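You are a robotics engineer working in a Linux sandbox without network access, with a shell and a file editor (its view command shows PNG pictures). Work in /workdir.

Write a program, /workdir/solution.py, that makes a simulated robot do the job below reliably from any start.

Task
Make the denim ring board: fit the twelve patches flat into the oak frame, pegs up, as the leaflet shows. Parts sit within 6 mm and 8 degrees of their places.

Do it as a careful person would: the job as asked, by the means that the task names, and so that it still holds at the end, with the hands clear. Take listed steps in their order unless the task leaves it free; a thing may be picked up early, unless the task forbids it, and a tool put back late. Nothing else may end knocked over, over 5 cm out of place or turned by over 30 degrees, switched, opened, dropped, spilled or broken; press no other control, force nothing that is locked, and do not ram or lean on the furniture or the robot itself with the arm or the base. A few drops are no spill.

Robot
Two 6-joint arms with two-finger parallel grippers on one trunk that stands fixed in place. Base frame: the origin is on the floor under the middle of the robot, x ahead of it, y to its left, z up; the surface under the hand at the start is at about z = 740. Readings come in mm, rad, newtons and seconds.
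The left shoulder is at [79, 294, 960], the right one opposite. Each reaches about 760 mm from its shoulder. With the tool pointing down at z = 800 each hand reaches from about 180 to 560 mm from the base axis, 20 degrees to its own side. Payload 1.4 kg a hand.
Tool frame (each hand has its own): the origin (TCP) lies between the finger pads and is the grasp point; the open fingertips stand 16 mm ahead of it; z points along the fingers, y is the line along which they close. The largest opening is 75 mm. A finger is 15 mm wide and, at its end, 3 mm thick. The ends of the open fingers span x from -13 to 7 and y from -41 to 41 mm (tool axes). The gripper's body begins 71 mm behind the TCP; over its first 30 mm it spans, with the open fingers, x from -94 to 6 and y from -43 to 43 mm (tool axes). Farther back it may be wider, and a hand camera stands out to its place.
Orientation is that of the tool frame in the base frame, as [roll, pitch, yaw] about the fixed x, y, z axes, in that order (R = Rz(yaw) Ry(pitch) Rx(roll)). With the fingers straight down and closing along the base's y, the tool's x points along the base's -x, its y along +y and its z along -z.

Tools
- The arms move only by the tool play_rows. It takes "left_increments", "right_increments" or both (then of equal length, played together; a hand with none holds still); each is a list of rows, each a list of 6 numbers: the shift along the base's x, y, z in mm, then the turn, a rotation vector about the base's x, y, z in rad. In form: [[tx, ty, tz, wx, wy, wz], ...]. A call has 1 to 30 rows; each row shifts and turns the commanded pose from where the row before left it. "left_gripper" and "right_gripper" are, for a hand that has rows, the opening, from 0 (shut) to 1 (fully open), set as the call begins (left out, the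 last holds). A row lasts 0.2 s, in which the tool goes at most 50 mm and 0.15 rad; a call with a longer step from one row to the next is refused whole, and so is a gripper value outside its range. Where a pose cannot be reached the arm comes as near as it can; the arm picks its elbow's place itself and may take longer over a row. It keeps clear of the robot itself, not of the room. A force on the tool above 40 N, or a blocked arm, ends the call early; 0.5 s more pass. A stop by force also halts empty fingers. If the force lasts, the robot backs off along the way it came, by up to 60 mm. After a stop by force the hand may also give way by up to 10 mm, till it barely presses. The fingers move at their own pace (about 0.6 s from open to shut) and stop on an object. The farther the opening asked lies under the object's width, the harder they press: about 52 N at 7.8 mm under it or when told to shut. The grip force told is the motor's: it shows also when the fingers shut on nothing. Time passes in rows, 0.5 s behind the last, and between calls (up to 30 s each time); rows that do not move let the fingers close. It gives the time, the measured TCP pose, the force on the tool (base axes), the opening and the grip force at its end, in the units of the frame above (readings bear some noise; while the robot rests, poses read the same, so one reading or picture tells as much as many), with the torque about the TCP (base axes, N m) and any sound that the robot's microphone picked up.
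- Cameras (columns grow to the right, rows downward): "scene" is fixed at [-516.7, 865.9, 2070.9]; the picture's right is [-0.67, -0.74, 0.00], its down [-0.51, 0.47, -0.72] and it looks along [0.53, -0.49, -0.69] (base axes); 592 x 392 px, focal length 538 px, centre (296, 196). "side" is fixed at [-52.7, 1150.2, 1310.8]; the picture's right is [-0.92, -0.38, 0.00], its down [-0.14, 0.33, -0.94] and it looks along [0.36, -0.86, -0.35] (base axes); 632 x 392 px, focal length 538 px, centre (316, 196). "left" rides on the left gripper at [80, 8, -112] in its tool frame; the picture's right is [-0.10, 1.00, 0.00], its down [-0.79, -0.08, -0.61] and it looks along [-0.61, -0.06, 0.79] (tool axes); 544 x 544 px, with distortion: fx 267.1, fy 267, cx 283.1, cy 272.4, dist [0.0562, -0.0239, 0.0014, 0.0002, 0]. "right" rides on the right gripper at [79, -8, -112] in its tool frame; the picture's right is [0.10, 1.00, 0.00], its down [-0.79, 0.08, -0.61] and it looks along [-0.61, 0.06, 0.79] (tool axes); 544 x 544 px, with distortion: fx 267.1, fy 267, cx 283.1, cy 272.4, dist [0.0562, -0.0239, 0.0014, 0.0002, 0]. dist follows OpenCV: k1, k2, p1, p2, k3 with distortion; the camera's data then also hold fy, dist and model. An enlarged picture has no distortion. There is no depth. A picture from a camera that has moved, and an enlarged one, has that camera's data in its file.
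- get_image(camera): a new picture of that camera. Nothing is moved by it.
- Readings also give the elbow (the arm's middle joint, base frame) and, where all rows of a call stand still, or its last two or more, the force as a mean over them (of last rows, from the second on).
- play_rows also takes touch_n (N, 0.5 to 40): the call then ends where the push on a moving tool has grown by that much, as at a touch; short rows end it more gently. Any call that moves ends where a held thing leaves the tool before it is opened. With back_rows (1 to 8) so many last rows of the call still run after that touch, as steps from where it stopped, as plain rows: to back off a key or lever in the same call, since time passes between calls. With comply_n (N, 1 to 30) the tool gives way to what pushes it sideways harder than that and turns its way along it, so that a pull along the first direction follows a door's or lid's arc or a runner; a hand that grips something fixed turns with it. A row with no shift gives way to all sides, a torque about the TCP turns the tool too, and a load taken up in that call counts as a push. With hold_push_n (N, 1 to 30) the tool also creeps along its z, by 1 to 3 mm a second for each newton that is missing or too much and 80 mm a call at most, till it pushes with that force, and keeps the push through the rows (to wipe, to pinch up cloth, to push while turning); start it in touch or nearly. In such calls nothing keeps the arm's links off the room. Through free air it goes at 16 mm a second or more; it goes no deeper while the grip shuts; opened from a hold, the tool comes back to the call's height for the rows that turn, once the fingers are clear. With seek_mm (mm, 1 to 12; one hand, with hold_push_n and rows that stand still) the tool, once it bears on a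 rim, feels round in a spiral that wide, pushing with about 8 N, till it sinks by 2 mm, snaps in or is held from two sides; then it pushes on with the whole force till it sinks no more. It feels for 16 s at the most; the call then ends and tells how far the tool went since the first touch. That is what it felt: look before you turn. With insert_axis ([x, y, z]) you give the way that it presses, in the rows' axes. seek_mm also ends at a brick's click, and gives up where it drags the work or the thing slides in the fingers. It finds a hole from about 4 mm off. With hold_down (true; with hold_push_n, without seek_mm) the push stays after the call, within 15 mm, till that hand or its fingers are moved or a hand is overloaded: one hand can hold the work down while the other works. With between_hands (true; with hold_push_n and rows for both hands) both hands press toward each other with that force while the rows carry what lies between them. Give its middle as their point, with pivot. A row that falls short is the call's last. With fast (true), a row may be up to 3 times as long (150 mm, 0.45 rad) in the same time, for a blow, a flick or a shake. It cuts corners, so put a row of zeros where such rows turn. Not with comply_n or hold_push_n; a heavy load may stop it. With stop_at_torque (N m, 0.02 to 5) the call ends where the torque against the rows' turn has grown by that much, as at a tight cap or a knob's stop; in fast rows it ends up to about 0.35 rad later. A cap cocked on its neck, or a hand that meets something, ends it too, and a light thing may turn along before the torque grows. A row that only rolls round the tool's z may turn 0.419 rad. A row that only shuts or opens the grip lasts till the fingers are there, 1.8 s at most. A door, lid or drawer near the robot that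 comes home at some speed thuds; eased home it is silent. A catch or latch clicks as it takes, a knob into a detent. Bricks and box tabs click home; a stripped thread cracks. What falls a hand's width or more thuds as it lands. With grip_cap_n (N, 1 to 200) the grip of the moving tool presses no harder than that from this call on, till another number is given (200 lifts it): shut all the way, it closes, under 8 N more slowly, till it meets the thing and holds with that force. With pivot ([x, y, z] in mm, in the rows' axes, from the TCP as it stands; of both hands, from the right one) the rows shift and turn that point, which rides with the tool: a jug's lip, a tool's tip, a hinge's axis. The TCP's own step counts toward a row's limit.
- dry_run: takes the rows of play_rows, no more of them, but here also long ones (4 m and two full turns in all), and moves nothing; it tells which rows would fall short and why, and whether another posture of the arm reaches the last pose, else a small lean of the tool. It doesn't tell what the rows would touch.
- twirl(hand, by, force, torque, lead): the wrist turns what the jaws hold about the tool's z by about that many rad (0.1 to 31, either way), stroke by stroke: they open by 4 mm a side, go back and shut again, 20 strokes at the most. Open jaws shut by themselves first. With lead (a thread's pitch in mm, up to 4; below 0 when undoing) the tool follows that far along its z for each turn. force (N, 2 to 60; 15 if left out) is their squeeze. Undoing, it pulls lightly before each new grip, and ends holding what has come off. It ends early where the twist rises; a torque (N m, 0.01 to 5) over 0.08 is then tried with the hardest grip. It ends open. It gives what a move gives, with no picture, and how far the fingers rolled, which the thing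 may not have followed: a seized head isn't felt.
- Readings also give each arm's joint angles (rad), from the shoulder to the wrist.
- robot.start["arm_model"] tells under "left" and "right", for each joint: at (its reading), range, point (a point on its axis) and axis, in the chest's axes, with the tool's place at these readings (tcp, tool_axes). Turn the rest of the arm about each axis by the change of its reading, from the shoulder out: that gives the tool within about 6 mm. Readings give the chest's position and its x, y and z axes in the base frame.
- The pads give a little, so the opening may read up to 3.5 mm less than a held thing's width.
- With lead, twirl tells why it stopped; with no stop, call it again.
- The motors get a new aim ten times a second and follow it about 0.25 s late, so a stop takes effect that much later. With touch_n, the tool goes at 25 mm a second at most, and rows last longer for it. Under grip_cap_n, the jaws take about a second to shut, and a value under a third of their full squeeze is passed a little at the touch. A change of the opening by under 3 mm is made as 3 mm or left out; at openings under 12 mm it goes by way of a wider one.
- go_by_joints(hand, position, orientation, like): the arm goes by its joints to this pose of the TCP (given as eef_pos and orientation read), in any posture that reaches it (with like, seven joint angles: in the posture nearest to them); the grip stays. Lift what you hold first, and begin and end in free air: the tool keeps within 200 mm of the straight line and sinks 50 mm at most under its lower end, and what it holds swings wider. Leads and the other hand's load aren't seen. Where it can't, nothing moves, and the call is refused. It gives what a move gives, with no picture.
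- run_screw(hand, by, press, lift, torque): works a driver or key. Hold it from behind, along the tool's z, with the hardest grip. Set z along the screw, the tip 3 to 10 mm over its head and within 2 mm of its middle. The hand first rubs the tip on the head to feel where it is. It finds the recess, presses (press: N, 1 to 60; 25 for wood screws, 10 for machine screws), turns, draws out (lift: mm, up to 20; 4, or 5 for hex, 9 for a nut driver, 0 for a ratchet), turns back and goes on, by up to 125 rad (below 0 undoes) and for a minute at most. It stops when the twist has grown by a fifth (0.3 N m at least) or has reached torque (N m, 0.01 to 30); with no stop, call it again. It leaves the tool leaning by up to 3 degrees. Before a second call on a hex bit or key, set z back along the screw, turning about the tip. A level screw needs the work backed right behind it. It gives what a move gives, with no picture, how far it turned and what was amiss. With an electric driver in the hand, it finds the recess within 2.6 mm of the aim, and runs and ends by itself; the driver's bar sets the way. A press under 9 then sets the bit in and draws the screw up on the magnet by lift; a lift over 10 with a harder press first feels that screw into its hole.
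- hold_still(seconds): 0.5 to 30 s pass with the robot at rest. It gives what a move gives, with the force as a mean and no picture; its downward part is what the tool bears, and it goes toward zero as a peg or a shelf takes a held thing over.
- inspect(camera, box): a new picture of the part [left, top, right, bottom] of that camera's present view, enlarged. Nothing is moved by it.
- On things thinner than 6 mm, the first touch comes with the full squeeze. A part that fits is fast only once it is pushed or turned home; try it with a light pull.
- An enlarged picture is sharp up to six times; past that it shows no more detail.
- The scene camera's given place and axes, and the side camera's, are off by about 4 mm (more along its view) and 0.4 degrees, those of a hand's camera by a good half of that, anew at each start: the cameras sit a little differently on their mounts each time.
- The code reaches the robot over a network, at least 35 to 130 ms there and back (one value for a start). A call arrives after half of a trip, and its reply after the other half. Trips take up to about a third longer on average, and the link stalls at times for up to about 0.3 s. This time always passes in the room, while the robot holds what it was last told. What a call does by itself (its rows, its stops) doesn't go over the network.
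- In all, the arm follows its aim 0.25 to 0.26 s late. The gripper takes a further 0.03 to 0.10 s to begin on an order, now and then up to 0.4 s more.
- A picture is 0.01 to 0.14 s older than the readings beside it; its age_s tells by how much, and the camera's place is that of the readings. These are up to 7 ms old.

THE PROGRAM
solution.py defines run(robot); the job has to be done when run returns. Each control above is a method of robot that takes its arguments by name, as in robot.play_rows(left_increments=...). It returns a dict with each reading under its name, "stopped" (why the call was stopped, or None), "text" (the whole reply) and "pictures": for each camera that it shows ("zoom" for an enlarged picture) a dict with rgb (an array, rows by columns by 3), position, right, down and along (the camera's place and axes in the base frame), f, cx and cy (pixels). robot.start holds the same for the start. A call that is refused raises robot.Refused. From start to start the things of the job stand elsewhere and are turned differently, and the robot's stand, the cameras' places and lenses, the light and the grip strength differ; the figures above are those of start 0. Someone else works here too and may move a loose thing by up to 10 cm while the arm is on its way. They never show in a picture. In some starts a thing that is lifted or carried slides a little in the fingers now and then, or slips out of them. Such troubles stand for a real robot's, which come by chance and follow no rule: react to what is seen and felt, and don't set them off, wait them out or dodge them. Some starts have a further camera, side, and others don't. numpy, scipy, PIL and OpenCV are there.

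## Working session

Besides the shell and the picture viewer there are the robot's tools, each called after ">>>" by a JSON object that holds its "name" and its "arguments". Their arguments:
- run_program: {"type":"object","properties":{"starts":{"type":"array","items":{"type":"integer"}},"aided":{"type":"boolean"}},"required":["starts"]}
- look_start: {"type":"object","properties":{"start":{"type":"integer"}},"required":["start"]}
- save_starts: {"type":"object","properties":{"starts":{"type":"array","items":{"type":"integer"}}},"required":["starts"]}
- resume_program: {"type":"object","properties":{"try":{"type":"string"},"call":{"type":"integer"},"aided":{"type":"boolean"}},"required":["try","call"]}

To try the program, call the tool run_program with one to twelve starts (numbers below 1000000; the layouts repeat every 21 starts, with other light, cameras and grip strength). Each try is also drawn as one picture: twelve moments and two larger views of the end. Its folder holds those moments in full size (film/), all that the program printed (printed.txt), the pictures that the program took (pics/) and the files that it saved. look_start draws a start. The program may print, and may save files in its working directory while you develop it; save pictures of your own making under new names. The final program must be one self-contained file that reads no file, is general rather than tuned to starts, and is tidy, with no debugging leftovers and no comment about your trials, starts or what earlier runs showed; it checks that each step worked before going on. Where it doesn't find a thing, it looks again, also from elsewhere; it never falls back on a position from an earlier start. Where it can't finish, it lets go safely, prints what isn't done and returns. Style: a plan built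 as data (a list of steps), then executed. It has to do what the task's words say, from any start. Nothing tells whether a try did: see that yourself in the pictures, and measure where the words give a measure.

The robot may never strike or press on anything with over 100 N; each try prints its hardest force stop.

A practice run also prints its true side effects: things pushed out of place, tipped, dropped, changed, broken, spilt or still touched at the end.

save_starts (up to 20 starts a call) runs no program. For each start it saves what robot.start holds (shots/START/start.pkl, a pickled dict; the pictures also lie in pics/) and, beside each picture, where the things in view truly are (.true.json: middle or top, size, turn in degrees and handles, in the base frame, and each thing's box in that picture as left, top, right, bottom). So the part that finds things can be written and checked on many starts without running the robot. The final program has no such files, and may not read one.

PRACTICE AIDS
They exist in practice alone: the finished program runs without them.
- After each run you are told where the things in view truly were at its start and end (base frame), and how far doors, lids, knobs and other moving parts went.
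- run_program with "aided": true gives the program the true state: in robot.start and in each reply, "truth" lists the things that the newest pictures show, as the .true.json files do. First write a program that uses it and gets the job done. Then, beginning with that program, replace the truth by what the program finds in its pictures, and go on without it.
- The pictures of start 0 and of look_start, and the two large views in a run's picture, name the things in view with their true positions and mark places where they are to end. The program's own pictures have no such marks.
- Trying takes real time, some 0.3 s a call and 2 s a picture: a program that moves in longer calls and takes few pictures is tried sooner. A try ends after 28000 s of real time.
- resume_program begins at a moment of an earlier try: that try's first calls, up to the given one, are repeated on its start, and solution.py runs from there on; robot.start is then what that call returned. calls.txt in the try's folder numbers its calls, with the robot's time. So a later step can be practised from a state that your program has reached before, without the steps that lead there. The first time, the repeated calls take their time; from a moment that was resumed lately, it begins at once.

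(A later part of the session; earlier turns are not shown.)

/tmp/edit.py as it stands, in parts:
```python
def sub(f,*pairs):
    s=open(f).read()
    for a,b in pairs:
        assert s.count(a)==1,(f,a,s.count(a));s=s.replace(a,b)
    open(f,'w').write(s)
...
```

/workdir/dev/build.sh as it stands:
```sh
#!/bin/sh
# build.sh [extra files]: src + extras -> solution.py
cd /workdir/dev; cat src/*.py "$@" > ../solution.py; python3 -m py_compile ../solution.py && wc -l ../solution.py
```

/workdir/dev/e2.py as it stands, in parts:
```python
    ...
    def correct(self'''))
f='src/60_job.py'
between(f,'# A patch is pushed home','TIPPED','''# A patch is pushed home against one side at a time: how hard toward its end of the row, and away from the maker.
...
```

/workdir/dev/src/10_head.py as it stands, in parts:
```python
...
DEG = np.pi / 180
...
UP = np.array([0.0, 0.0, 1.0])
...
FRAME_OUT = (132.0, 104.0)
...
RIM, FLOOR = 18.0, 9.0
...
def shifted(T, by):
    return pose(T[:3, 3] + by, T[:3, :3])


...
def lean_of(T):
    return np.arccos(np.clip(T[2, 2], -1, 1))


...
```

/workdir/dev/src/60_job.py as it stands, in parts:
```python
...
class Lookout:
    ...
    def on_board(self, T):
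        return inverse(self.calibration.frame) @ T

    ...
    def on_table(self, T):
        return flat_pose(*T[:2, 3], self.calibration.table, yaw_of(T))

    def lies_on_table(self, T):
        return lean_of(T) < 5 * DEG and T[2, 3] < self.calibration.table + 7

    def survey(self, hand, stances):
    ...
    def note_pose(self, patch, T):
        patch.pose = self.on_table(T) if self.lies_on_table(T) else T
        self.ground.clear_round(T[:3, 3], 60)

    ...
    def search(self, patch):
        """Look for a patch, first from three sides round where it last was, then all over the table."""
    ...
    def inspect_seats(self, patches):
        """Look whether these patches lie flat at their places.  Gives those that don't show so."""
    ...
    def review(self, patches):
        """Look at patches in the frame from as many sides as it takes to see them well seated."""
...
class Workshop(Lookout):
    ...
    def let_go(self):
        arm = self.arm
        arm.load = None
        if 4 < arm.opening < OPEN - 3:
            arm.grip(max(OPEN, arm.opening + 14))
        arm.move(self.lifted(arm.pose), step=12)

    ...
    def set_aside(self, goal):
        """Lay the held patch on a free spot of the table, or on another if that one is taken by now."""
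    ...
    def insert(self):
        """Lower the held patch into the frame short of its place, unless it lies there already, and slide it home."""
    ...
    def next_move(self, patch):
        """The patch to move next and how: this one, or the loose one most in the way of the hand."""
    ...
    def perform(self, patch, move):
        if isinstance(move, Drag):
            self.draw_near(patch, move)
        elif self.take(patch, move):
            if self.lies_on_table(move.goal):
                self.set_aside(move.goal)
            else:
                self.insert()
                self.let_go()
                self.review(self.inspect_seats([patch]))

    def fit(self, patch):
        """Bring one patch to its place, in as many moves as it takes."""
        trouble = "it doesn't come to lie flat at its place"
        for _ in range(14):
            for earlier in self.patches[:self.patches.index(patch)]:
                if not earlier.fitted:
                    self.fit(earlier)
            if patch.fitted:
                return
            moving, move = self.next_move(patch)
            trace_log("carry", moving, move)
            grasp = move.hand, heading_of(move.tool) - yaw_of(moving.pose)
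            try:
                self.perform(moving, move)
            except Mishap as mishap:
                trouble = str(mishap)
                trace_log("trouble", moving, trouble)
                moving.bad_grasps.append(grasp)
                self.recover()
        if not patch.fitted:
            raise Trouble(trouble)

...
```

```bash
cd /workdir/dev; cat src/40_arm.py src/50_plan.py; cat hook.py exp_drop.py edit.py
```

```text
# ---------------------------------------------------------------- moving

def heading_of(T):
    return np.arctan2(-T[0, 1], T[1, 1])


def between(A, B, step):
    """Poses from A to B, a row apart.  The heading never passes the way back to the robot."""
    a, b = heading_of(A), heading_of(B)
    lean = turn((0, 0, -a)) @ A[:3, :3]
    rest = turn_vector(turn((0, 0, -b)) @ B[:3, :3] @ lean.T)
    way = B[:3, 3] - A[:3, 3]
    rows = max(1, int(np.ceil(max(np.linalg.norm(way) / step, np.hypot(b - a, np.linalg.norm(rest)) / 0.12))))
    return [pose(A[:3, 3] + s * way, turn((0, 0, a + s * (b - a))) @ turn(s * rest) @ lean)
            for s in np.arange(1, rows + 1) / rows]


def offset(A, B):
    """The shift and the turn, both in the base's axes, that take pose A to pose B."""
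    return np.r_[B[:3, 3] - A[:3, 3], turn_vector(B[:3, :3] @ A[:3, :3].T)]


def moved(T, six):
    return pose(T[:3, 3] + six[:3], turn(six[3:]) @ T[:3, :3])


class Arm:
    """One arm and its camera.  Poses handed in and out are real ones, not readings."""

    def __init__(self, robot, hand, calibration):
        self.robot, self.hand, self.calibration = robot, hand, calibration
        self.side, self.linkage = HANDS[hand], calibration.linkages[hand]
        self.note(robot.start)
        self.command, self.still, self.stopped = self.read, True, None
        self.first_view = View(robot.start["pictures"][hand], hand, self.read, self.opening)
        self.mount = inverse(self.read) @ self.first_view.read
        self.table_colours = []
        # The patch in the fingers, its pose in the tool's axes, and where the tool was last seen to be.
        self.load = self.held = self.seen = None

    def note(self, reply):
        angles = reply[f"{self.hand}_orientation"]
        self.read = pose(reply[f"{self.hand}_eef_pos"], Rotation.from_euler("xyz", angles).as_matrix())
        self.opening = reply[f"{self.hand}_grip_width"]

    @property
    def pose(self):
        return self.calibration.real(self.hand, self.read)

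    def play(self, commands, opening=None, **options):
        """Send one row for each commanded pose.  Tells whether all of them ran and were reached."""
        if opening is not None:
            options[f"{self.hand}_gripper"] = opening / MAX_OPENING
        for first in range(0, len(commands), 30):
            chunk = commands[first:first + 30]
            rows = [offset(a, b).tolist() for a, b in zip([self.command] + chunk, chunk)]
            reply = self.robot.play_rows(**{f"{self.hand}_increments": rows}, **options)
            self.note(reply)
            self.still, self.stopped = False, reply["stopped"]
            if self.stopped or "out of reach" in reply["text"]:
                # The arm takes its next rows from where it is.
                self.command = self.read
                return False
            self.command = chunk[-1]
        return True

    def follow(self, legs, **options):
        """Play straight legs, each a commanded pose and the step (mm a row) at which to go there."""
        commands = [self.command]
        for goal, step in legs:
            commands += between(commands[-1], goal, step)
        return self.play(commands[1:], **options)

    @property
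    def lag(self):
        return np.linalg.norm(self.command[:3, 3] - self.read[:3, 3])

    def move(self, *waypoints, step=35.0, **options):
        """Go through free air.  Tells whether the tool got there."""
        legs = [(self.calibration.to_read(self.hand, T), step) for T in waypoints]
        if not self.follow(legs, **options) and not self.stopped:
            self.follow(legs[-1:])
        return not self.stopped and np.linalg.norm(offset(self.read, legs[-1][0])[:3]) < 25

    def aim(self, goal):
        """The command that takes the tool from where it was just seen to this pose."""
        return moved(self.command, offset(*(self.calibration.to_read(self.hand, T) for T in (self.seen, goal))))

    def ease(self, *goals, step=2.5):
        return self.follow([(self.aim(goal), step) for goal in goals])

    def leeway(self, direction):
        """How far to aim past a wall to press on it lightly.  The arm gives most across its own plane."""
        across = unit(np.cross(UP, self.read[:3, 3] - self.linkage.base))
        return 5 * direction + 13 * (direction @ across) * across

    def correct(self, target):
        """Take up a seen miss.  Coming in from above and one side, friction holds back alike each time."""
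        goal = self.aim(target)
        return self.follow([(shifted(goal, (0, 5, 22)), 12), (shifted(goal, (0, 0, 10)), 3), (goal, 2)])

    def settle(self, target, tolerance):
        """Go on toward a pose till the readings say that the tool is there, or nearly."""
        for _ in range(4):
            miss = offset(self.pose, target)
            if (abs(miss[:3]) < tolerance).all() or self.lag > 13:
                break
            if not self.follow([(moved(self.command, 0.8 * miss), 2.0)]):
                return False
        return abs(offset(self.pose, target)[:3]).max() < 4

    def bowed(self, T, drop):
        """A pose lowered by so much with the shoulder alone, as suits an arm at full stretch."""
        shoulder = pose(self.linkage.base)
        out = apply(inverse(shoulder) @ T, [-TCP_FROM_WRIST, (0, 0, 0)]) * (1, 1, 0)
        return shoulder @ pose(R=turn(np.cross(UP, unit(out[0])) * drop / np.linalg.norm(out[1]))) @ inverse(shoulder) @ T

    def grip(self, opening, force=200.0):
        self.play([self.command], opening, grip_cap_n=force)

    @property
    def holds(self):
        return abs(self.opening - 2 * PEG_RADIUS) < 5

    @property
    def sighting(self):
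        return Sighting(self.hand, self.read, self.read @ self.mount)

    def view_of(self, picture):
        zoom = picture["f"] / self.first_view.lens[0, 0]
        colour = np.median(self.table_colours, 0) if len(self.table_colours) > 5 else None
        view = View(picture, self.hand, camera_pose(picture) @ inverse(self.mount), self.opening, zoom, colour)
        if colour is None:
            self.table_colours.append((view.table_hue, view.table_tint))
        return view

    def rest(self):
        """The soft arm swings on for a moment after a move."""
        if not self.still:
            self.play([self.command] * 2)
            self.still = True

    def look(self):
        self.rest()
        return self.view_of(self.robot.get_image(camera=self.hand)["pictures"][self.hand])

    def look_at(self, points):
        """An enlarged view of these points, given in the camera's axes."""
        self.rest()
        pixels, whole = self.first_view.pixels(points), min(self.first_view.blind.shape)
        size = int(np.clip(np.ptp(pixels, axis=0).max(), 110, whole / 2))
        left, top = (int(np.clip(middle - size / 2, 0, whole - size)) for middle in (pixels.min(0) + pixels.max(0)) / 2)
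        reply = self.robot.inspect(camera=self.hand, box=[left, top, left + size, top + size])
        return self.view_of(reply["pictures"]["zoom"])


# ---------------------------------------------------------------- choosing grasps

HEADINGS = wrap(ANGLES)
TILTS = np.r_[5:45:5, 43:53:3] * DEG
STEEPEST_IN_FRAME, SPARE_IN_FRAME = 44 * DEG, 18.0
# A hand reaches farthest tilted till its camera is nearly on the table, and banked to keep the camera off it.
FAR_LEANS = np.array([(58, 16), (59, 24), (60, 30), (61, 35), (61, 39), (62, 43), (63, 47)]) * DEG
WITHIN_REACH = 655.0
# How high over the table a patch is carried, and where the tool then is.
CARRY, HOVER = 62.0, 95.0
OPEN, NARROW = 38.0, 32.0
FINGER_POINTS = np.array([(7, 3, 15), (-4, 3, 15), (7, 8, -5), (-40, 11, -18), (7, 17, -35)])
BODY_POINTS = np.array([(4, 50, -66), (-94, 52, -66), (4, 52, -100), (-94, 52, -100), (4, 17, -66), (-94, 17, -66),
                        (-20, 52, -66), (-45, 52, -66), (-70, 52, -66), (-44, 28, -125), (-44, 28, -150)])
FINGER_CORNER = np.array([7.0, 0, 15.5])
CAMERA_POINT = np.array([80.0, 0, -112])
LEFT_CAMERA_CORNERS = np.array([(x, y, z) for x, z in ((104, -124), (89, -105), (85, -139)) for y in (-4, 21)])
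TRUNK_BEAM = rectangle((175, 430)), 135

Carry = namedtuple("Carry", "cost hand tool goal")
Drag = namedtuple("Drag", "cost hand tool way")


def grasp_pose(heading, tilt):
    """The tool at the peg of a patch that lies at the origin.  A flat hand pinches it nearer the tips."""
    flat = np.clip((tilt - 45 * DEG) / (12 * DEG), 0, 1)
    R = tool_turn(heading, tilt)
    return pose((PEG_GRIPPED + 4 * flat) * UP - R @ (-2.5 + flat, 0, 4 + 6 * flat), R)


def far_pinch_pose(heading, tilt, bank):
    """The banked tool at a patch that lies at the origin, its lower finger on the cloth beside the peg."""
    R, side = turn((bank, 0, 0)) @ tool_turn(0, tilt), np.sign(bank)
    corner = R @ (FINGER_CORNER - (0, side * NARROW / 2, 0))
    return flat_pose(0, 0, 0, heading) @ pose((0.5, -side * (PEG_RADIUS + 3), THICK + 2) - corner, R)


GRASPS = np.array([[grasp_pose(heading, tilt) for tilt in TILTS] for heading in HEADINGS])


class Ground:
    """A top view of the table: where it was seen bare, and how high things stand on it."""

    CELL, CORNER, SHAPE = 4.0, np.array([0.0, -900.0]), (450, 275)

    def __init__(self):
        self.bare = np.zeros(self.SHAPE, np.uint8)
        rows, columns = np.indices(self.SHAPE)
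        self.places = self.CORNER + self.CELL * np.stack([columns, rows], -1)

    def cells(self, points):
        return np.int32(np.round((np.asarray(points)[..., :2] - self.CORNER) / self.CELL))

    def at(self, raster, points):
        cells = self.cells(points)
        return raster[np.clip(cells[..., 1], 0, self.SHAPE[0] - 1), np.clip(cells[..., 0], 0, self.SHAPE[1] - 1)]

    def note(self, view, camera, table):
        other = cv2.morphologyEx(np.uint8(~materials(view)[2]), cv2.MORPH_CLOSE, np.ones((9, 9), np.uint8))
        points = apply(inverse(camera), at_height(self.places.reshape(-1, 2), table))
        near = np.linalg.norm(points, axis=1) < 3 * (camera[2, 3] - table)
        self.bare |= (view.clear(points, other) & near).reshape(self.SHAPE)

    def clear_round(self, place, radius):
        """Count a known thing's surroundings as bare: the thing itself is drawn where it lies."""
        cv2.circle(self.bare, self.cells(place).tolist(), int(radius / self.CELL), 1, -1)

    def heights(self, frame, patches):
        """Over the table.  What was never seen bare rises away from the robot, as the leaflet does."""
        known = cv2.fillPoly(self.bare.copy(), [self.cells(apply(frame, at_height(rectangle(FRAME_OUT) * 1.22, 0)))], 1)
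        strange = cv2.morphologyEx(1 - known, cv2.MORPH_OPEN, np.ones((5, 5), np.uint8))
        strange = cv2.morphologyEx(strange, cv2.MORPH_CLOSE, np.ones((19, 19), np.uint8))
        column = np.arange(self.SHAPE[1])
        depth = self.CELL * (column - np.maximum.accumulate(np.where(strange, 0, column), 1))
        heights = np.float32(strange * np.where(self.places[..., 0] > 400, np.minimum(30 + 1.3 * depth, 280), 30))
        bodies = [TRUNK_BEAM, (apply(frame, at_height(rectangle(FRAME_OUT) + rectangle((12, 12)), 0)), RIM)]
        for patch in patches:
            rise = patch.pose[2, 3] - frame[2, 3]
            bodies += [(patch.corners(patch.pose), rise + THICK), (apply(patch.pose, PEG_BODY[:8]), rise + PEG_TOP)]
        for outline, top in bodies:
            heights = np.maximum(heights, cv2.fillPoly(np.zeros_like(heights), [self.cells(outline)], float(top)))
        return heights

    def widened(self, heights, by):
        size = 2 * round(by / self.CELL) + 1
        return cv2.dilate(heights, cv2.getStructuringElement(cv2.MORPH_ELLIPSE, (size, size)))


class Planner:
    """Picks hand, heading and tilt for a carry, with the table as it is but for some patches."""

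    def __init__(self, calibration, ground, patches):
        self.calibration, self.ground = calibration, ground
        self.heights = ground.heights(calibration.frame, patches)
        self.round_hand, self.round_camera = ground.widened(self.heights, 8), ground.widened(self.heights, 14)

    def clearance(self, hand, tools, opening=OPEN):
        """How far the hand, and its camera, stay above things at one or many tool poses."""
        half, found = np.r_[FINGER_POINTS + (0, opening / 2, 0), BODY_POINTS], []
        for body, heights in ((np.r_[half, half * (1, -1, 1)], self.round_hand),
                              (LEFT_CAMERA_CORNERS * (1, HANDS[hand], 1), self.round_camera)):
            points = tools[..., None, :3, 3] + body @ np.swapaxes(tools[..., :3, :3], -1, -2)
            found.append((points[..., 2] - self.ground.at(heights, points)).min(-1) - self.calibration.table)
        return found

    def costs(self, hand, T, tip=None):
        """How awkward it is to hold a patch that lies at T, for each heading and tilt.

        A tip is given for a place in the frame.  There the arm needs more stretch to spare.
        """
        place, lying = T[:3, 3], unturned(T)
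        raised = pose((*place[:2], self.calibration.table + CARRY), lying[:3, :3] if tip is None else tip)
        low, high = lying @ GRASPS, raised @ GRASPS
        slack, margin = np.minimum(self.calibration.room(hand, low), self.calibration.room(hand, high))
        slack, steepest = (slack, np.inf) if tip is None else (slack - SPARE_IN_FRAME, STEEPEST_IN_FRAME)
        above, camera = self.clearance(hand, low)
        way = place - self.calibration.linkages[hand].base
        aside = wrap(HEADINGS - np.arctan2(way[1], way[0]))[:, None]
        cost = (((TILTS - 15 * DEG) / (22 * DEG)) ** 2 + (aside / (80 * DEG)) ** 2 + 4 * np.exp(-slack / 7)
                + 4 * np.exp(-margin / 0.1) + 3 * np.exp(-np.maximum(camera, 0) / 6))
        fine = (slack > 5) & (margin > 0.07) & (above > 2) & (camera > 0) & (TILTS < steepest)
        return np.where(fine, cost, np.inf)

    def taking_costs(self, patch):
        """For each hand, the costs where the patch lies.  Grasps like those that failed cost more."""
        costs = {hand: self.costs(hand, patch.pose) for hand in HANDS}
        for hand, heading in patch.bad_grasps:
            costs[hand] += 3 * np.exp(-(wrap(HEADINGS - yaw_of(patch.pose) - heading)[:, None] / (25 * DEG)) ** 2)
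        return costs

    def fitting_costs(self, patch, goal):
        """For each hand, the costs at the patch's place in the frame."""
        return {hand: self.costs(hand, goal, goal[:3, :3] @ patch.tip @ goal[:3, :3].T) for hand in HANDS}

    def direct(self, patch, goal):
        """The best carry straight into the frame."""
        steps = round(wrap(yaw_of(goal) - yaw_of(patch.pose)) / ANGLES[1])
        starts, ends, carries = self.taking_costs(patch), self.fitting_costs(patch, goal), []
        for hand in HANDS:
            total = starts[hand] + np.roll(ends[hand], -steps, 0)
            carries.append(Carry(total.min(), hand, GRASPS[np.unravel_index(total.argmin(), total.shape)], goal))
        return min(carries, key=lambda carry: carry.cost)

    def staged(self, patch, goal, starts=None, away_from=(), distance=130):
        """The best carry to a free spot from which the patch can go into the frame; the cost is of both."""
        free = self.ground.widened(self.heights, 60) == 0
        spots = self.ground.places[::10, ::10][free[::10, ::10]]
        spots = spots[(spots[:, 0] > 240) & (spots[:, 0] < 620) & (abs(spots[:, 1]) < 560)]
        for point in away_from:
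            spots = spots[np.linalg.norm(spots - point[:2], axis=1) > distance]
        rolls = (np.arange(len(ANGLES))[:, None] + np.arange(len(ANGLES))) % len(ANGLES)
        steps = round(wrap(yaw_of(goal) - yaw_of(patch.pose)) / ANGLES[1])
        starts, ends = starts or self.taking_costs(patch), self.fitting_costs(patch, goal)
        best = Carry(np.inf, None, None, None)
        for spot in at_height(spots, self.calibration.table):
            there = {hand: self.costs(hand, pose(spot)) for hand in HANDS}
            onward = np.min([(there[hand] + ends[hand][rolls]).min((1, 2)) for hand in HANDS], 0)
            onward = onward[(steps - np.arange(len(ANGLES))) % len(ANGLES)]
            onward += (np.linalg.norm(spot - patch.pose[:3, 3]) + np.linalg.norm(spot - goal[:3, 3])) / 600
            for hand, start in starts.items():
                total = start + there[hand][rolls] + onward[:, None, None]
                by, heading, tilt = np.unravel_index(total.argmin(), total.shape)
                if total.min() < best.cost:
                    lying = flat_pose(*spot, yaw_of(patch.pose) + ANGLES[by])
                    best = Carry(total.min(), hand, GRASPS[heading, tilt], lying)
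        return best

    def onward(self, hand, patch, held, goal, away_from):
        """The same for a patch that is in this hand already."""
        grasp = flat_pose(0, 0, 0, yaw_of(patch.pose)) @ inverse(held)
        likeness = (GRASPS[..., :3, :3] * grasp[:3, :3]).sum((-1, -2))
        return self.staged(patch, goal, {hand: np.where(likeness == likeness.max(), 0, np.inf)}, away_from)

    def carry(self, patch, goal):
        direct = self.direct(patch, goal)
        return direct if direct.cost < 5 else min(direct, self.staged(patch, goal), key=lambda carry: carry.cost)

    def drag(self, patch):
        """The best way to slide a patch nearer that is too far off to be lifted."""
        best, place = Drag(np.inf, None, None, None), patch.pose[:3, 3]
        for hand, (tilt, bank), aside in itertools.product(HANDS, FAR_LEANS, np.arange(-50, 51, 5) * DEG):
            out = (place - self.calibration.linkages[hand].base) * (1, 1, 0)
            tool = far_pinch_pose(np.arctan2(out[1], out[0]) + aside, tilt, HANDS[hand] * bank)
            slack, margin = self.calibration.room(hand, shifted(tool, place))
            for veer in np.array([0, 25, -25]) * DEG if slack > 1.5 and margin > 0.07 else ():
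                way = -max(np.linalg.norm(out) - WITHIN_REACH, 30) * turn((0, 0, veer)) @ unit(out) / np.cos(veer)
                path = place + np.linspace(0, 1, 6)[:, None] * way
                above = np.min(self.clearance(hand, np.array([shifted(tool, point) for point in [place, *path + 12 * UP]])))
                swept = self.ground.at(self.heights, path[1:, None, :2] + (patch.corners(patch.pose) - place)[:, :2])
                cost = 12 + 4 * np.exp(-slack / 7) + (bank / (25 * DEG)) ** 4 + abs(veer)
                if above > 0 and swept.max() == 0 and cost < best.cost:
                    best = Drag(cost, hand, tool, way)
        return best

    def move(self, patch, goal):
        """A carry if the peg is within reach, else a drag."""
        carry = self.carry(patch, goal)
        return carry if carry.cost < np.inf else self.drag(patch)

    def vantage(self, hand, point, aside, distance, least_tilt):
        """A tool pose from which the point is seen above the fingers, or None."""
        way = point - self.calibration.linkages[hand].base
        for tilt in np.arange(least_tilt, 52, 3) * DEG:
            R = tool_turn(np.arctan2(way[1], way[0]) + aside, tilt)
            T = pose(point - R @ (CAMERA_POINT + distance * np.array([-0.3, 0, 0.954])), R)
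            slack, margin = self.calibration.room(hand, T)
            if slack > 8 and margin > 0.08 and min(self.clearance(hand, T)) > 35:
                return T
        return None


def gaps(outlines, walls):
    """The gap from each of many outlines to each wall, a convex polygon; below zero they overlap."""
    normals, found = outward(outlines[0]), []
    for wall in walls:
        own = (wall @ normals.T).min(0) - dot(outlines, normals)
        other = (outlines @ outward(wall).T).min(1) - dot(wall, outward(wall))
        found.append(np.maximum(own.max(1), other.max(1)))
    return np.array(found).T


def way_in(patch, neighbours):
    """Where on the board to lower a patch, with how much room round it, and where to slide it then.

    On its way in it may overhang the near rim.
    """
    x, y = FRAME_IN
    rim = [rectangle((200, 20)) + (0, side * (y + 20)) for side in (-1, 1)]
    rim += [rectangle((20, 200)) + (side * (x + 20), 0) for side in (-1, 1)]
    shifts = np.array(list(itertools.product(np.arange(-12, 12.1, 0.25), np.arange(-22, 5, 0.25))))
    gap, off = gaps(patch.outline + patch.home + shifts[:, None], rim + neighbours), np.linalg.norm(shifts, axis=1)
    room = gap[:, 1:].min(1)
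    entry = (np.minimum(room, 6) - 0.02 * off).argmax()
    packed = shifts @ patch.push - 0.02 * off ** 2 - 5 * np.maximum(-gap.min(1), 0) - 10 * np.maximum(off - 3.5, 0)
    return patch.home + shifts[entry], room[entry], patch.home + shifts[packed.argmax()]


# ======== dev hook
import pickle, time, traceback
np.set_printoptions(precision=2, suppress=True, linewidth=200)
class Tap:
    def __init__(s, r):
        s.r, s.start, s.Refused, s.log = r, r.start, r.Refused, []
        s.keep("start", {}, r.start)
    def keep(s, name, kw, rep):
        d = dict(rep); d["pictures"] = {k: {a: b for a, b in p.items() if a != "rgb"} for k, p in (rep.get("pictures") or {}).items()}
        s.log.append((name, kw, d)); s.last = rep
        if "truth" in rep: s.truth = rep["truth"]
    def __getattr__(s, name):
        def call(**kw):
            try: rep = getattr(s.r, name)(**kw)
            except s.Refused as e:
                s.log.append((name, kw, {"refused": str(e)})); raise
            s.keep(name, kw, rep)
            if "as the arm can" in rep.get("text", ""): trace_log("SHORT", rep["text"].split("as the arm can:")[1].split("\n")[0][:120])
            if rep.get("stopped"): trace_log("STOP", rep["stopped"])
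            return rep
        return call
OUT = open("trace.txt", "w")
def f1(a): return "[" + " ".join("%.1f" % x for x in np.ravel(a)) + "]"
def true_pose(patch):
    SIZES = [(69,47),(77,54),(71,58),(57,63),(53,84),(69,76),(79,67),(77,56),(67,52),(75,56),(79,62),(57,65)]
    a, b = SIZES[11 - patch.row * 4 - patch.column]
    for t in getattr(TAP, "truth", None) or []:
        if "denim patch" in t["name"] and abs(t["size"][0] - a) + abs(t["size"][1] - b) < 1.5: return t
def trace_log(kind, *a):
    s = ""
    if kind == "fit":
        if a[1].share > .9: return
        s = "share %.2f n %d" % (a[1].share, a[1].count)
    elif kind == "frame":
        if a[0].share > .8: return
        s = "share %.2f n %d" % (a[0].share, a[0].count)
    elif kind == "held":
        d = np.r_[apply(a[2], 28 * UP) - apply(a[1], 28 * UP), offset(a[1], a[2])[3:] / DEG]
        if abs(d).max() < 2.5: return
        s = "CHANGE " + f1(d)
    elif kind == "found":
        t = true_pose(a[0]); s = "#%d " % (a[0].row * 4 + a[0].column) + f1([*a[1][:3, 3], yaw_of(a[1]) / DEG, lean_of(a[1]) / DEG]) + (" TRUE" + f1([*t["centre"][:2], t["foot_top_z"][0], t["yaw"], t["tilt"]]) if t else "")
    elif kind in ("sight", "seat"):
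        s = "#%d " % (a[0].row * 4 + a[0].column) + f1(a[1][:3, 3] - [*a[0].home, FLOOR]) + f1(turn_vector(a[1][:3, :3]) / DEG)
        t = true_pose(a[0])
        if t:
            fr = [x for n, k, r in TAP.log for x in r.get("truth") or [] if x["name"] == "oak frame"][0]
            q = apply(inverse(flat_pose(*fr["centre"], fr["yaw"] * DEG)), t["centre"])[:2] - a[0].home - (a[0].outline.min(0) + a[0].outline.max(0)) / 2
            s += " TRUE" + f1([*q, t["foot_top_z"][0] - 740, t["foot_top_z"][1] - 740, t["yaw"] - fr["yaw"], t["tilt"]])
    elif kind == "at peg": s = f1(offset(a[1], a[0].pose)[:3]) + " lag %.0f" % a[0].lag + " F" + f1(next(r[a[0].hand + "_contact_force"] for n, k, r in TAP.log[::-1] if a[0].hand + "_contact_force" in r))
    elif kind == "way": s = f1(a[0]) + f1(a[1]) + f1(a[2])
    elif kind == "carry" and isinstance(a[1], Drag): s = "%s #%d DRAG cost %.1f %s bank %.0f way %s from %s" % (a[0].colour, a[0].row * 4 + a[0].column, a[1].cost, a[1].hand, np.arcsin(a[1].tool[2, 1]) / DEG, f1(a[1].way), f1([*a[0].pose[:3, 3], yaw_of(a[0].pose) / DEG]))
    elif kind == "carry": s = "%s #%d cost %.1f %s hd %.0f tilt %.0f from %s to %s" % (a[0].colour, a[0].row * 4 + a[0].column, a[1].cost, a[1].hand, heading_of(a[1].tool) / DEG, np.arccos(-a[1].tool[2, 2]) / DEG, f1([*a[0].pose[:3, 3], yaw_of(a[0].pose) / DEG, lean_of(a[0].pose) / DEG]), "frame" if a[1].goal[2, 3] > 746 else f1(a[1].goal[:2, 3]))
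    else: s = " ".join(getattr(x, "name", None) or str(x) for x in a)
    print(len(TAP.log) - 1, kind, s, file=OUT, flush=True)
    if kind in ("trouble", "found", "STOP", "TAKEN", "DROPPED"): print(len(TAP.log) - 1, kind, s)
_run = run
def run(robot):
    global TAP
    TAP = Tap(robot); t0 = time.process_time()
    try: _run(TAP)
    except Exception: traceback.print_exc()
    finally:
        pickle.dump(TAP.log, open("log.pk", "wb")); print("calls", len(TAP.log) - 1, "cpu", round(time.process_time() - t0))


# ======== dev experiment: the program lets patches fall on purpose, to practise finding them again
_carry = Workshop.carry_to
DICE = None
def carry_to(self, goal):
    global DICE
    if DICE is None: DICE = np.random.default_rng(int(abs(self.calibration.frame[0, 3] * 100)))
    arm = self.arm
    if DICE.random() < 0.3:
        arm.move(self.lifted(arm.pose), step=15)
        path = between(arm.pose, self.lifted(goal @ inverse(arm.held)), 25)
        k = int(DICE.uniform(0.4, 1.0) * len(path))
        arm.move(path[k], step=25)
        arm.grip(24); arm.grip(0)
        trace_log("DROPPED", arm.load, arm.pose[:3, 3].round())
        self.check_hold()
    _carry(self, goal)
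Workshop.carry_to = carry_to
def sub(f,*pairs):
    s=open(f).read()
    for a,b in pairs:
        assert s.count(a)==1,(f,a,s.count(a));s=s.replace(a,b)
    open(f,'w').write(s)
def between(f,a,b,new):
    s=open(f).read();i=s.index(a);j=s.index(b,i) if b else len(s);open(f,'w').write(s[:i]+new+s[j:])
```

```bash
cd /workdir/dev; cat > ed5.py <<'EOF'
from edit import *
sub('src/60_job.py',
('''    def lies_on_table(self, T):
        return lean_of(T) < 5 * DEG and T[2, 3] < self.calibration.table + 7
''','''    def over_frame(self, T):
        return (abs(self.on_board(T)[:2, 3]) < FRAME_OUT).all()

    def lies_on_table(self, T):
        return lean_of(T) < 5 * DEG and T[2, 3] < self.calibration.table + 7 and not self.over_frame(T)
'''),
('''        patch.pose = self.on_table(T) if self.lies_on_table(T) else T
''','''        """Note where a patch was seen.  It lies no lower than the table or the frame's floor."""
        sunk = max(FLOOR - self.on_board(T)[2, 3], 0) * self.over_frame(T)
        patch.pose = self.on_table(T) if self.lies_on_table(T) else shifted(T, sunk * UP)
'''),
('''            if self.lies_on_table(move.goal):
                self.set_aside(move.goal)
            else:
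                self.insert()
                self.let_go()
                self.review(self.inspect_seats([patch]))
''','''            if self.over_frame(move.goal):
                self.insert()
                self.let_go()
                self.review(self.inspect_seats([patch]))
            else:
                self.set_aside(move.goal)
'''),
('''            moving, move = self.next_move(patch)
''','''            try:
                moving, move = self.next_move(patch)
            except Trouble:
                self.search(patch)
                moving, move = self.next_move(patch)
'''))
EOF
python3 ed5.py; ./build.sh hook.py
```

```text
1828 ../solution.py
```

>>> {"name": "run_program", "arguments": {"starts": [2,7,15,16,17,19], "aided": true}}

```text
start 2: the program ran to its end; ended at 743 s after 601 calls; force stops 0; side effects: none; picture: runs/028_start2/film.png
truly, at the start (base frame, mm): dark denim patch middle [412.0, -149.0, 758.0], turned 65.0 degrees; pale denim patch middle [574.0, 484.0, 758.0], turned -70.0 degrees; grey denim patch middle [639.0, -333.0, 758.0], turned -115.0 degrees; cream denim patch middle [364.0, 345.0, 758.0], turned 30.0 degrees; grey denim patch middle [678.0, 428.0, 758.0], turned -91.0 degrees; cream denim patch middle [297.0, -306.0, 758.0], turned -172.0 degrees; dark denim patch middle [570.0, 275.0, 758.0], turned -169.0 degrees; pale denim patch middle [294.0, 61.0, 758.0], turned 118.0 degrees; pale denim patch middle [798.0, -245.0, 758.0], turned 96.0 degrees; dark denim patch middle [553.0, 378.0, 758.0], turned 48.0 degrees; cream denim patch middle [634.0, -188.0, 758.0], turned -109.0 degrees; grey denim patch middle [382.0, 449.0, 758.0], turned -84.0 degrees; oak frame middle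 [510.0, 80.0, 749.0], turned -90.0 degrees
truly, at the end (base frame, mm): dark denim patch middle [446.0, 163.0, 767.0], turned -90.0 degrees; pale denim patch middle [450.0, 105.0, 767.0], turned -90.0 degrees; grey denim patch middle [452.0, 44.0, 767.0], turned -90.0 degrees; cream denim patch middle [457.0, -8.0, 767.0], turned -90.0 degrees; grey denim patch middle [511.0, 171.0, 767.0], turned -90.0 degrees; cream denim patch middle [510.0, 125.0, 767.0], turned -90.0 degrees; dark denim patch middle [512.0, 64.0, 767.0], turned -90.0 degrees; pale denim patch middle [511.0, 3.0, 767.0], turned -90.0 degrees; pale denim patch middle [573.0, 163.0, 767.0], turned -90.0 degrees; dark denim patch middle [572.0, 108.0, 767.0], turned -90.0 degrees; cream denim patch middle [568.0, 43.0, 767.0], turned -90.0 degrees; grey denim patch middle [567.0, -8.0, 767.0], turned -90.0 degrees
All twelve patches lie flat at their places.
calls 601 cpu 46

start 7: the program ran to its end; ended at 842 s after 671 calls; force stops 0; side effects: none; picture: runs/028_start7/film.png
truly, at the start (base frame, mm): dark denim patch middle [400.0, -314.0, 758.0], turned -11.0 degrees; pale denim patch middle [680.0, 154.0, 758.0], turned -66.0 degrees; grey denim patch middle [674.0, -283.0, 758.0], turned 86.0 degrees; cream denim patch middle [567.0, 143.0, 758.0], turned -85.0 degrees; grey denim patch middle [794.0, 193.0, 758.0], turned 100.0 degrees; cream denim patch middle [483.0, -434.0, 758.0], turned 53.0 degrees; dark denim patch middle [512.0, 298.0, 758.0], turned -69.0 degrees; pale denim patch middle [339.0, -147.0, 758.0], turned -139.0 degrees; pale denim patch middle [566.0, -614.0, 758.0], turned 57.0 degrees; dark denim patch middle [291.0, 0.0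, 758.0], turned 50.0 degrees; cream denim patch middle [611.0, -413.0, 758.0], turned -77.0 degrees; grey denim patch middle [360.0, 311.0, 758.0], turned 39.0 degrees; oak frame middle [510.0, -120.0, 749.0], turned -90.0 degrees
truly, at the end (base frame, mm): dark denim patch middle [447.0, -38.0, 767.0], turned -90.0 degrees; pale denim patch middle [451.0, -94.0, 767.0], turned -90.0 degrees; grey denim patch middle [455.0, -159.0, 767.0], turned -90.0 degrees; cream denim patch middle [457.0, -208.0, 767.0], turned -90.0 degrees; grey denim patch middle [511.0, -30.0, 767.0], turned -90.0 degrees; cream denim patch middle [510.0, -75.0, 767.0], turned -91.0 degrees; dark denim patch middle [512.0, -137.0, 767.0], turned -90.0 degrees; pale denim patch middle [511.0, -198.0, 767.0], turned -90.0 degrees; pale denim patch middle [573.0, -36.0, 767.0], turned -90.0 degrees; dark denim patch middle [572.0, -92.0, 767.0], turned -90.0 degrees; cream denim patch middle [568.0, -157.0, 767.0], turned -90.0 degrees; grey denim patch middle [567.0, -208.0, 767.0], turned -90.0 degrees; red square mop pad middle [480.0, 495.0, 753.0], turned -100.0 degrees; teal square mop pad middle [477.0, 570.0, 753.0], turned -82.0 degrees; red square mop pad middle [555.0, 492.0, 753.0], turned -76.0 degrees; teal square mop pad middle [553.0, 568.0, 753.0], turned -85.0 degrees
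All twelve patches lie flat at their places.
calls 671 cpu 59

start 15: the program ran to its end; ended at 744 s after 607 calls; force stops 0; side effects: none; picture: runs/028_start15/film.png
truly, at the start (base frame, mm): dark denim patch middle [510.0, -214.0, 758.0], turned -53.0 degrees; pale denim patch middle [610.0, 264.0, 758.0], turned -85.0 degrees; grey denim patch middle [442.0, -448.0, 758.0], turned -123.0 degrees; cream denim patch middle [341.0, 182.0, 758.0], turned -104.0 degrees; grey denim patch middle [794.0, 289.0, 758.0], turned 34.0 degrees; cream denim patch middle [543.0, -326.0, 758.0], turned -116.0 degrees; dark denim patch middle [490.0, 197.0, 758.0], turned 4.0 degrees; pale denim patch middle [415.0, -327.0, 758.0], turned -40.0 degrees; pale denim patch middle [670.0, -522.0, 758.0], turned -172.0 degrees; dark denim patch middle [502.0, 281.0, 758.0], turned 9.0 degrees; cream denim patch middle [642.0, -254.0, 758.0], turned -90.0 degrees; grey denim patch middle [628.0, 425.0, 758.0], turned 22.0 degrees; red square mop pad middle [480.0, 595.0, 753.0], turned -100.0 degrees; teal square mop pad middle [477.0, 670.0, 753.0], turned -82.0 degrees; red square mop pad middle [555.0, 592.0, 753.0], turned -76.0 degrees; teal square mop pad middle [553.0, 668.0, 753.0], turned -85.0 degrees
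truly, at the end (base frame, mm): dark denim patch middle [447.0, 63.0, 767.0], turned -90.0 degrees; pale denim patch middle [450.0, 5.0, 767.0], turned -90.0 degrees; grey denim patch middle [452.0, -55.0, 767.0], turned -90.0 degrees; cream denim patch middle [456.0, -108.0, 767.0], turned -90.0 degrees; grey denim patch middle [511.0, 70.0, 767.0], turned -90.0 degrees; cream denim patch middle [510.0, 23.0, 767.0], turned -90.0 degrees; dark denim patch middle [512.0, -36.0, 767.0], turned -90.0 degrees; pale denim patch middle [511.0, -98.0, 767.0], turned -90.0 degrees; pale denim patch middle [573.0, 63.0, 767.0], turned -90.0 degrees; dark denim patch middle [572.0, 7.0, 767.0], turned -90.0 degrees; cream denim patch middle [568.0, -57.0, 767.0], turned -90.0 degrees; grey denim patch middle [567.0, -108.0, 767.0], turned -90.0 degrees; red square mop pad middle [480.0, 595.0, 753.0], turned -100.0 degrees; teal square mop pad middle [477.0, 670.0, 753.0], turned -82.0 degrees; red square mop pad middle [555.0, 592.0, 753.0], turned -76.0 degrees; teal square mop pad middle [553.0, 668.0, 753.0], turned -85.0 degrees
All twelve patches lie flat at their places.
calls 607 cpu 53

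start 16: the program ran to its end; ended at 735 s after 606 calls; force stops 0; side effects: none; picture: runs/028_start16/film.png
truly, at the start (base frame, mm): dark denim patch middle [330.0, -29.0, 758.0], turned -148.0 degrees; pale denim patch middle [521.0, 248.0, 758.0], turned -39.0 degrees; grey denim patch middle [479.0, -522.0, 758.0], turned 174.0 degrees; cream denim patch middle [374.0, 173.0, 758.0], turned -36.0 degrees; grey denim patch middle [642.0, 233.0, 758.0], turned 128.0 degrees; cream denim patch middle [483.0, -383.0, 758.0], turned -129.0 degrees; dark denim patch middle [677.0, 411.0, 758.0], turned -57.0 degrees; pale denim patch middle [593.0, -414.0, 758.0], turned -104.0 degrees; pale denim patch middle [689.0, -486.0, 758.0], turned -44.0 degrees; dark denim patch middle [510.0, 361.0, 758.0], turned -119.0 degrees; cream denim patch middle [606.0, -304.0, 758.0], turned -166.0 degrees; grey denim patch middle [401.0, 360.0, 758.0], turned -101.0 degrees; oak frame middle [510.0, -70.0, 749.0], turned -90.0 degrees; red square mop pad middle [480.0, 545.0, 753.0], turned -100.0 degrees
truly, at the end (base frame, mm): dark denim patch middle [446.0, 13.0, 767.0], turned -90.0 degrees; pale denim patch middle [453.0, -43.0, 767.0], turned -90.0 degrees; grey denim patch middle [452.0, -106.0, 767.0], turned -90.0 degrees; cream denim patch middle [455.0, -157.0, 767.0], turned -90.0 degrees; grey denim patch middle [511.0, 21.0, 767.0], turned -90.0 degrees; cream denim patch middle [510.0, -24.0, 767.0], turned -90.0 degrees; dark denim patch middle [512.0, -86.0, 767.0], turned -90.0 degrees; pale denim patch middle [511.0, -147.0, 767.0], turned -90.0 degrees; pale denim patch middle [573.0, 14.0, 767.0], turned -90.0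 degrees; dark denim patch middle [572.0, -44.0, 767.0], turned -90.0 degrees; cream denim patch middle [568.0, -107.0, 767.0], turned -90.0 degrees; grey denim patch middle [567.0, -157.0, 767.0], turned -90.0 degrees; red square mop pad middle [480.0, 545.0, 753.0], turned -100.0 degrees; teal square mop pad middle [477.0, 620.0, 753.0], turned -82.0 degrees; red square mop pad middle [555.0, 542.0, 753.0], turned -76.0 degrees; teal square mop pad middle [553.0, 618.0, 753.0], turned -85.0 degrees
All twelve patches lie flat at their places.
calls 606 cpu 53

start 17: the program ran to its end; ended at 811 s after 644 calls; force stops 0; side effects: none; picture: runs/028_start17/film.png
truly, at the start (base frame, mm): dark denim patch middle [534.0, -212.0, 758.0], turned -137.0 degrees; pale denim patch middle [675.0, 245.0, 758.0], turned -88.0 degrees; grey denim patch middle [402.0, -302.0, 758.0], turned 120.0 degrees; cream denim patch middle [524.0, 265.0, 758.0], turned 11.0 degrees; grey denim patch middle [730.0, 411.0, 758.0], turned -46.0 degrees; cream denim patch middle [466.0, -426.0, 758.0], turned -167.0 degrees; dark denim patch middle [556.0, 401.0, 758.0], turned -21.0 degrees; pale denim patch middle [350.0, -124.0, 758.0], turned -71.0 degrees; pale denim patch middle [784.0, -340.0, 758.0], turned -116.0 degrees; dark denim patch middle [369.0, 375.0, 758.0], turned -119.0 degrees; cream denim patch middle [664.0, -216.0, 758.0], turned 132.0 degrees; grey denim patch middle [288.0, 127.0, 758.0], turned 173.0 degrees
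truly, at the end (base frame, mm): dark denim patch middle [496.0, 112.0, 767.0], turned -90.0 degrees; pale denim patch middle [500.0, 55.0, 767.0], turned -90.0 degrees; grey denim patch middle [502.0, -8.0, 767.0], turned -90.0 degrees; cream denim patch middle [508.0, -58.0, 767.0], turned -90.0 degrees; grey denim patch middle [561.0, 119.0, 767.0], turned -90.0 degrees; cream denim patch middle [560.0, 74.0, 767.0], turned -90.0 degrees; dark denim patch middle [562.0, 13.0, 767.0], turned -90.0 degrees; pale denim patch middle [561.0, -48.0, 767.0], turned -90.0 degrees; pale denim patch middle [623.0, 114.0, 767.0], turned -90.0 degrees; dark denim patch middle [622.0, 56.0, 767.0], turned -90.0 degrees; cream denim patch middle [618.0, -8.0, 767.0], turned -90.0 degrees; grey denim patch middle [617.0, -58.0, 767.0], turned -90.0 degrees; red square mop pad middle [530.0, 645.0, 753.0], turned -100.0 degrees
588 found #9 [385.5 -368.9 739.0 123.0 0.9] TRUE[390.0 -366.0 740.0 123.0 0.0]
All twelve patches lie flat at their places.
calls 644 cpu 60

start 19: the program ran to its end; ended at 905 s after 685 calls; force stops 0; side effects: none; picture: runs/028_start19/film.png
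truly, at the start (base frame, mm): dark denim patch middle [503.0, -444.0, 758.0], turned 49.0 degrees; pale denim patch middle [561.0, 202.0, 758.0], turned 147.0 degrees; grey denim patch middle [440.0, -273.0, 758.0], turned 3.0 degrees; cream denim patch middle [336.0, -16.0, 758.0], turned -95.0 degrees; grey denim patch middle [783.0, 315.0, 758.0], turned -4.0 degrees; cream denim patch middle [314.0, -351.0, 758.0], turned 70.0 degrees; dark denim patch middle [330.0, 245.0, 758.0], turned -84.0 degrees; pale denim patch middle [296.0, -208.0, 758.0], turned 176.0 degrees; pale denim patch middle [759.0, -299.0, 758.0], turned 40.0 degrees; dark denim patch middle [681.0, 297.0, 758.0], turned 91.0 degrees; cream denim patch middle [588.0, -240.0, 758.0], turned 17.0 degrees; grey denim patch middle [516.0, 417.0, 758.0], turned 56.0 degrees; red square mop pad middle [480.0, 595.0, 753.0], turned -100.0 degrees; teal square mop pad middle [477.0, 670.0, 753.0], turned -82.0 degrees; oak frame middle [510.0, -20.0, 749.0], turned -90.0 degrees; red square mop pad middle [555.0, 592.0, 753.0], turned -76.0 degrees
truly, at the end (base frame, mm): dark denim patch middle [446.0, 63.0, 767.0], turned -90.0 degrees; pale denim patch middle [449.0, 6.0, 767.0], turned -90.0 degrees; grey denim patch middle [451.0, -54.0, 767.0], turned -90.0 degrees; cream denim patch middle [456.0, -107.0, 767.0], turned -90.0 degrees; grey denim patch middle [511.0, 71.0, 767.0], turned -90.0 degrees; cream denim patch middle [510.0, 25.0, 767.0], turned -90.0 degrees; dark denim patch middle [512.0, -35.0, 767.0], turned -90.0 degrees; pale denim patch middle [510.0, -98.0, 767.0], turned -90.0 degrees; pale denim patch middle [573.0, 63.0, 767.0], turned -90.0 degrees; dark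 denim patch middle [571.0, 6.0, 767.0], turned -90.0 degrees; cream denim patch middle [568.0, -58.0, 767.0], turned -90.0 degrees; grey denim patch middle [566.0, -108.0, 767.0], turned -90.0 degrees; red square mop pad middle [480.0, 595.0, 753.0], turned -100.0 degrees; teal square mop pad middle [477.0, 670.0, 753.0], turned -82.0 degrees; red square mop pad middle [555.0, 592.0, 753.0], turned -76.0 degrees; teal square mop pad middle [553.0, 668.0, 753.0], turned -85.0 degrees
301 found #4 [297.8 -144.7 739.5 174.4 0.6] TRUE[297.0 -148.0 740.0 174.0 0.0]
All twelve patches lie flat at their places.
calls 685 cpu 61
```

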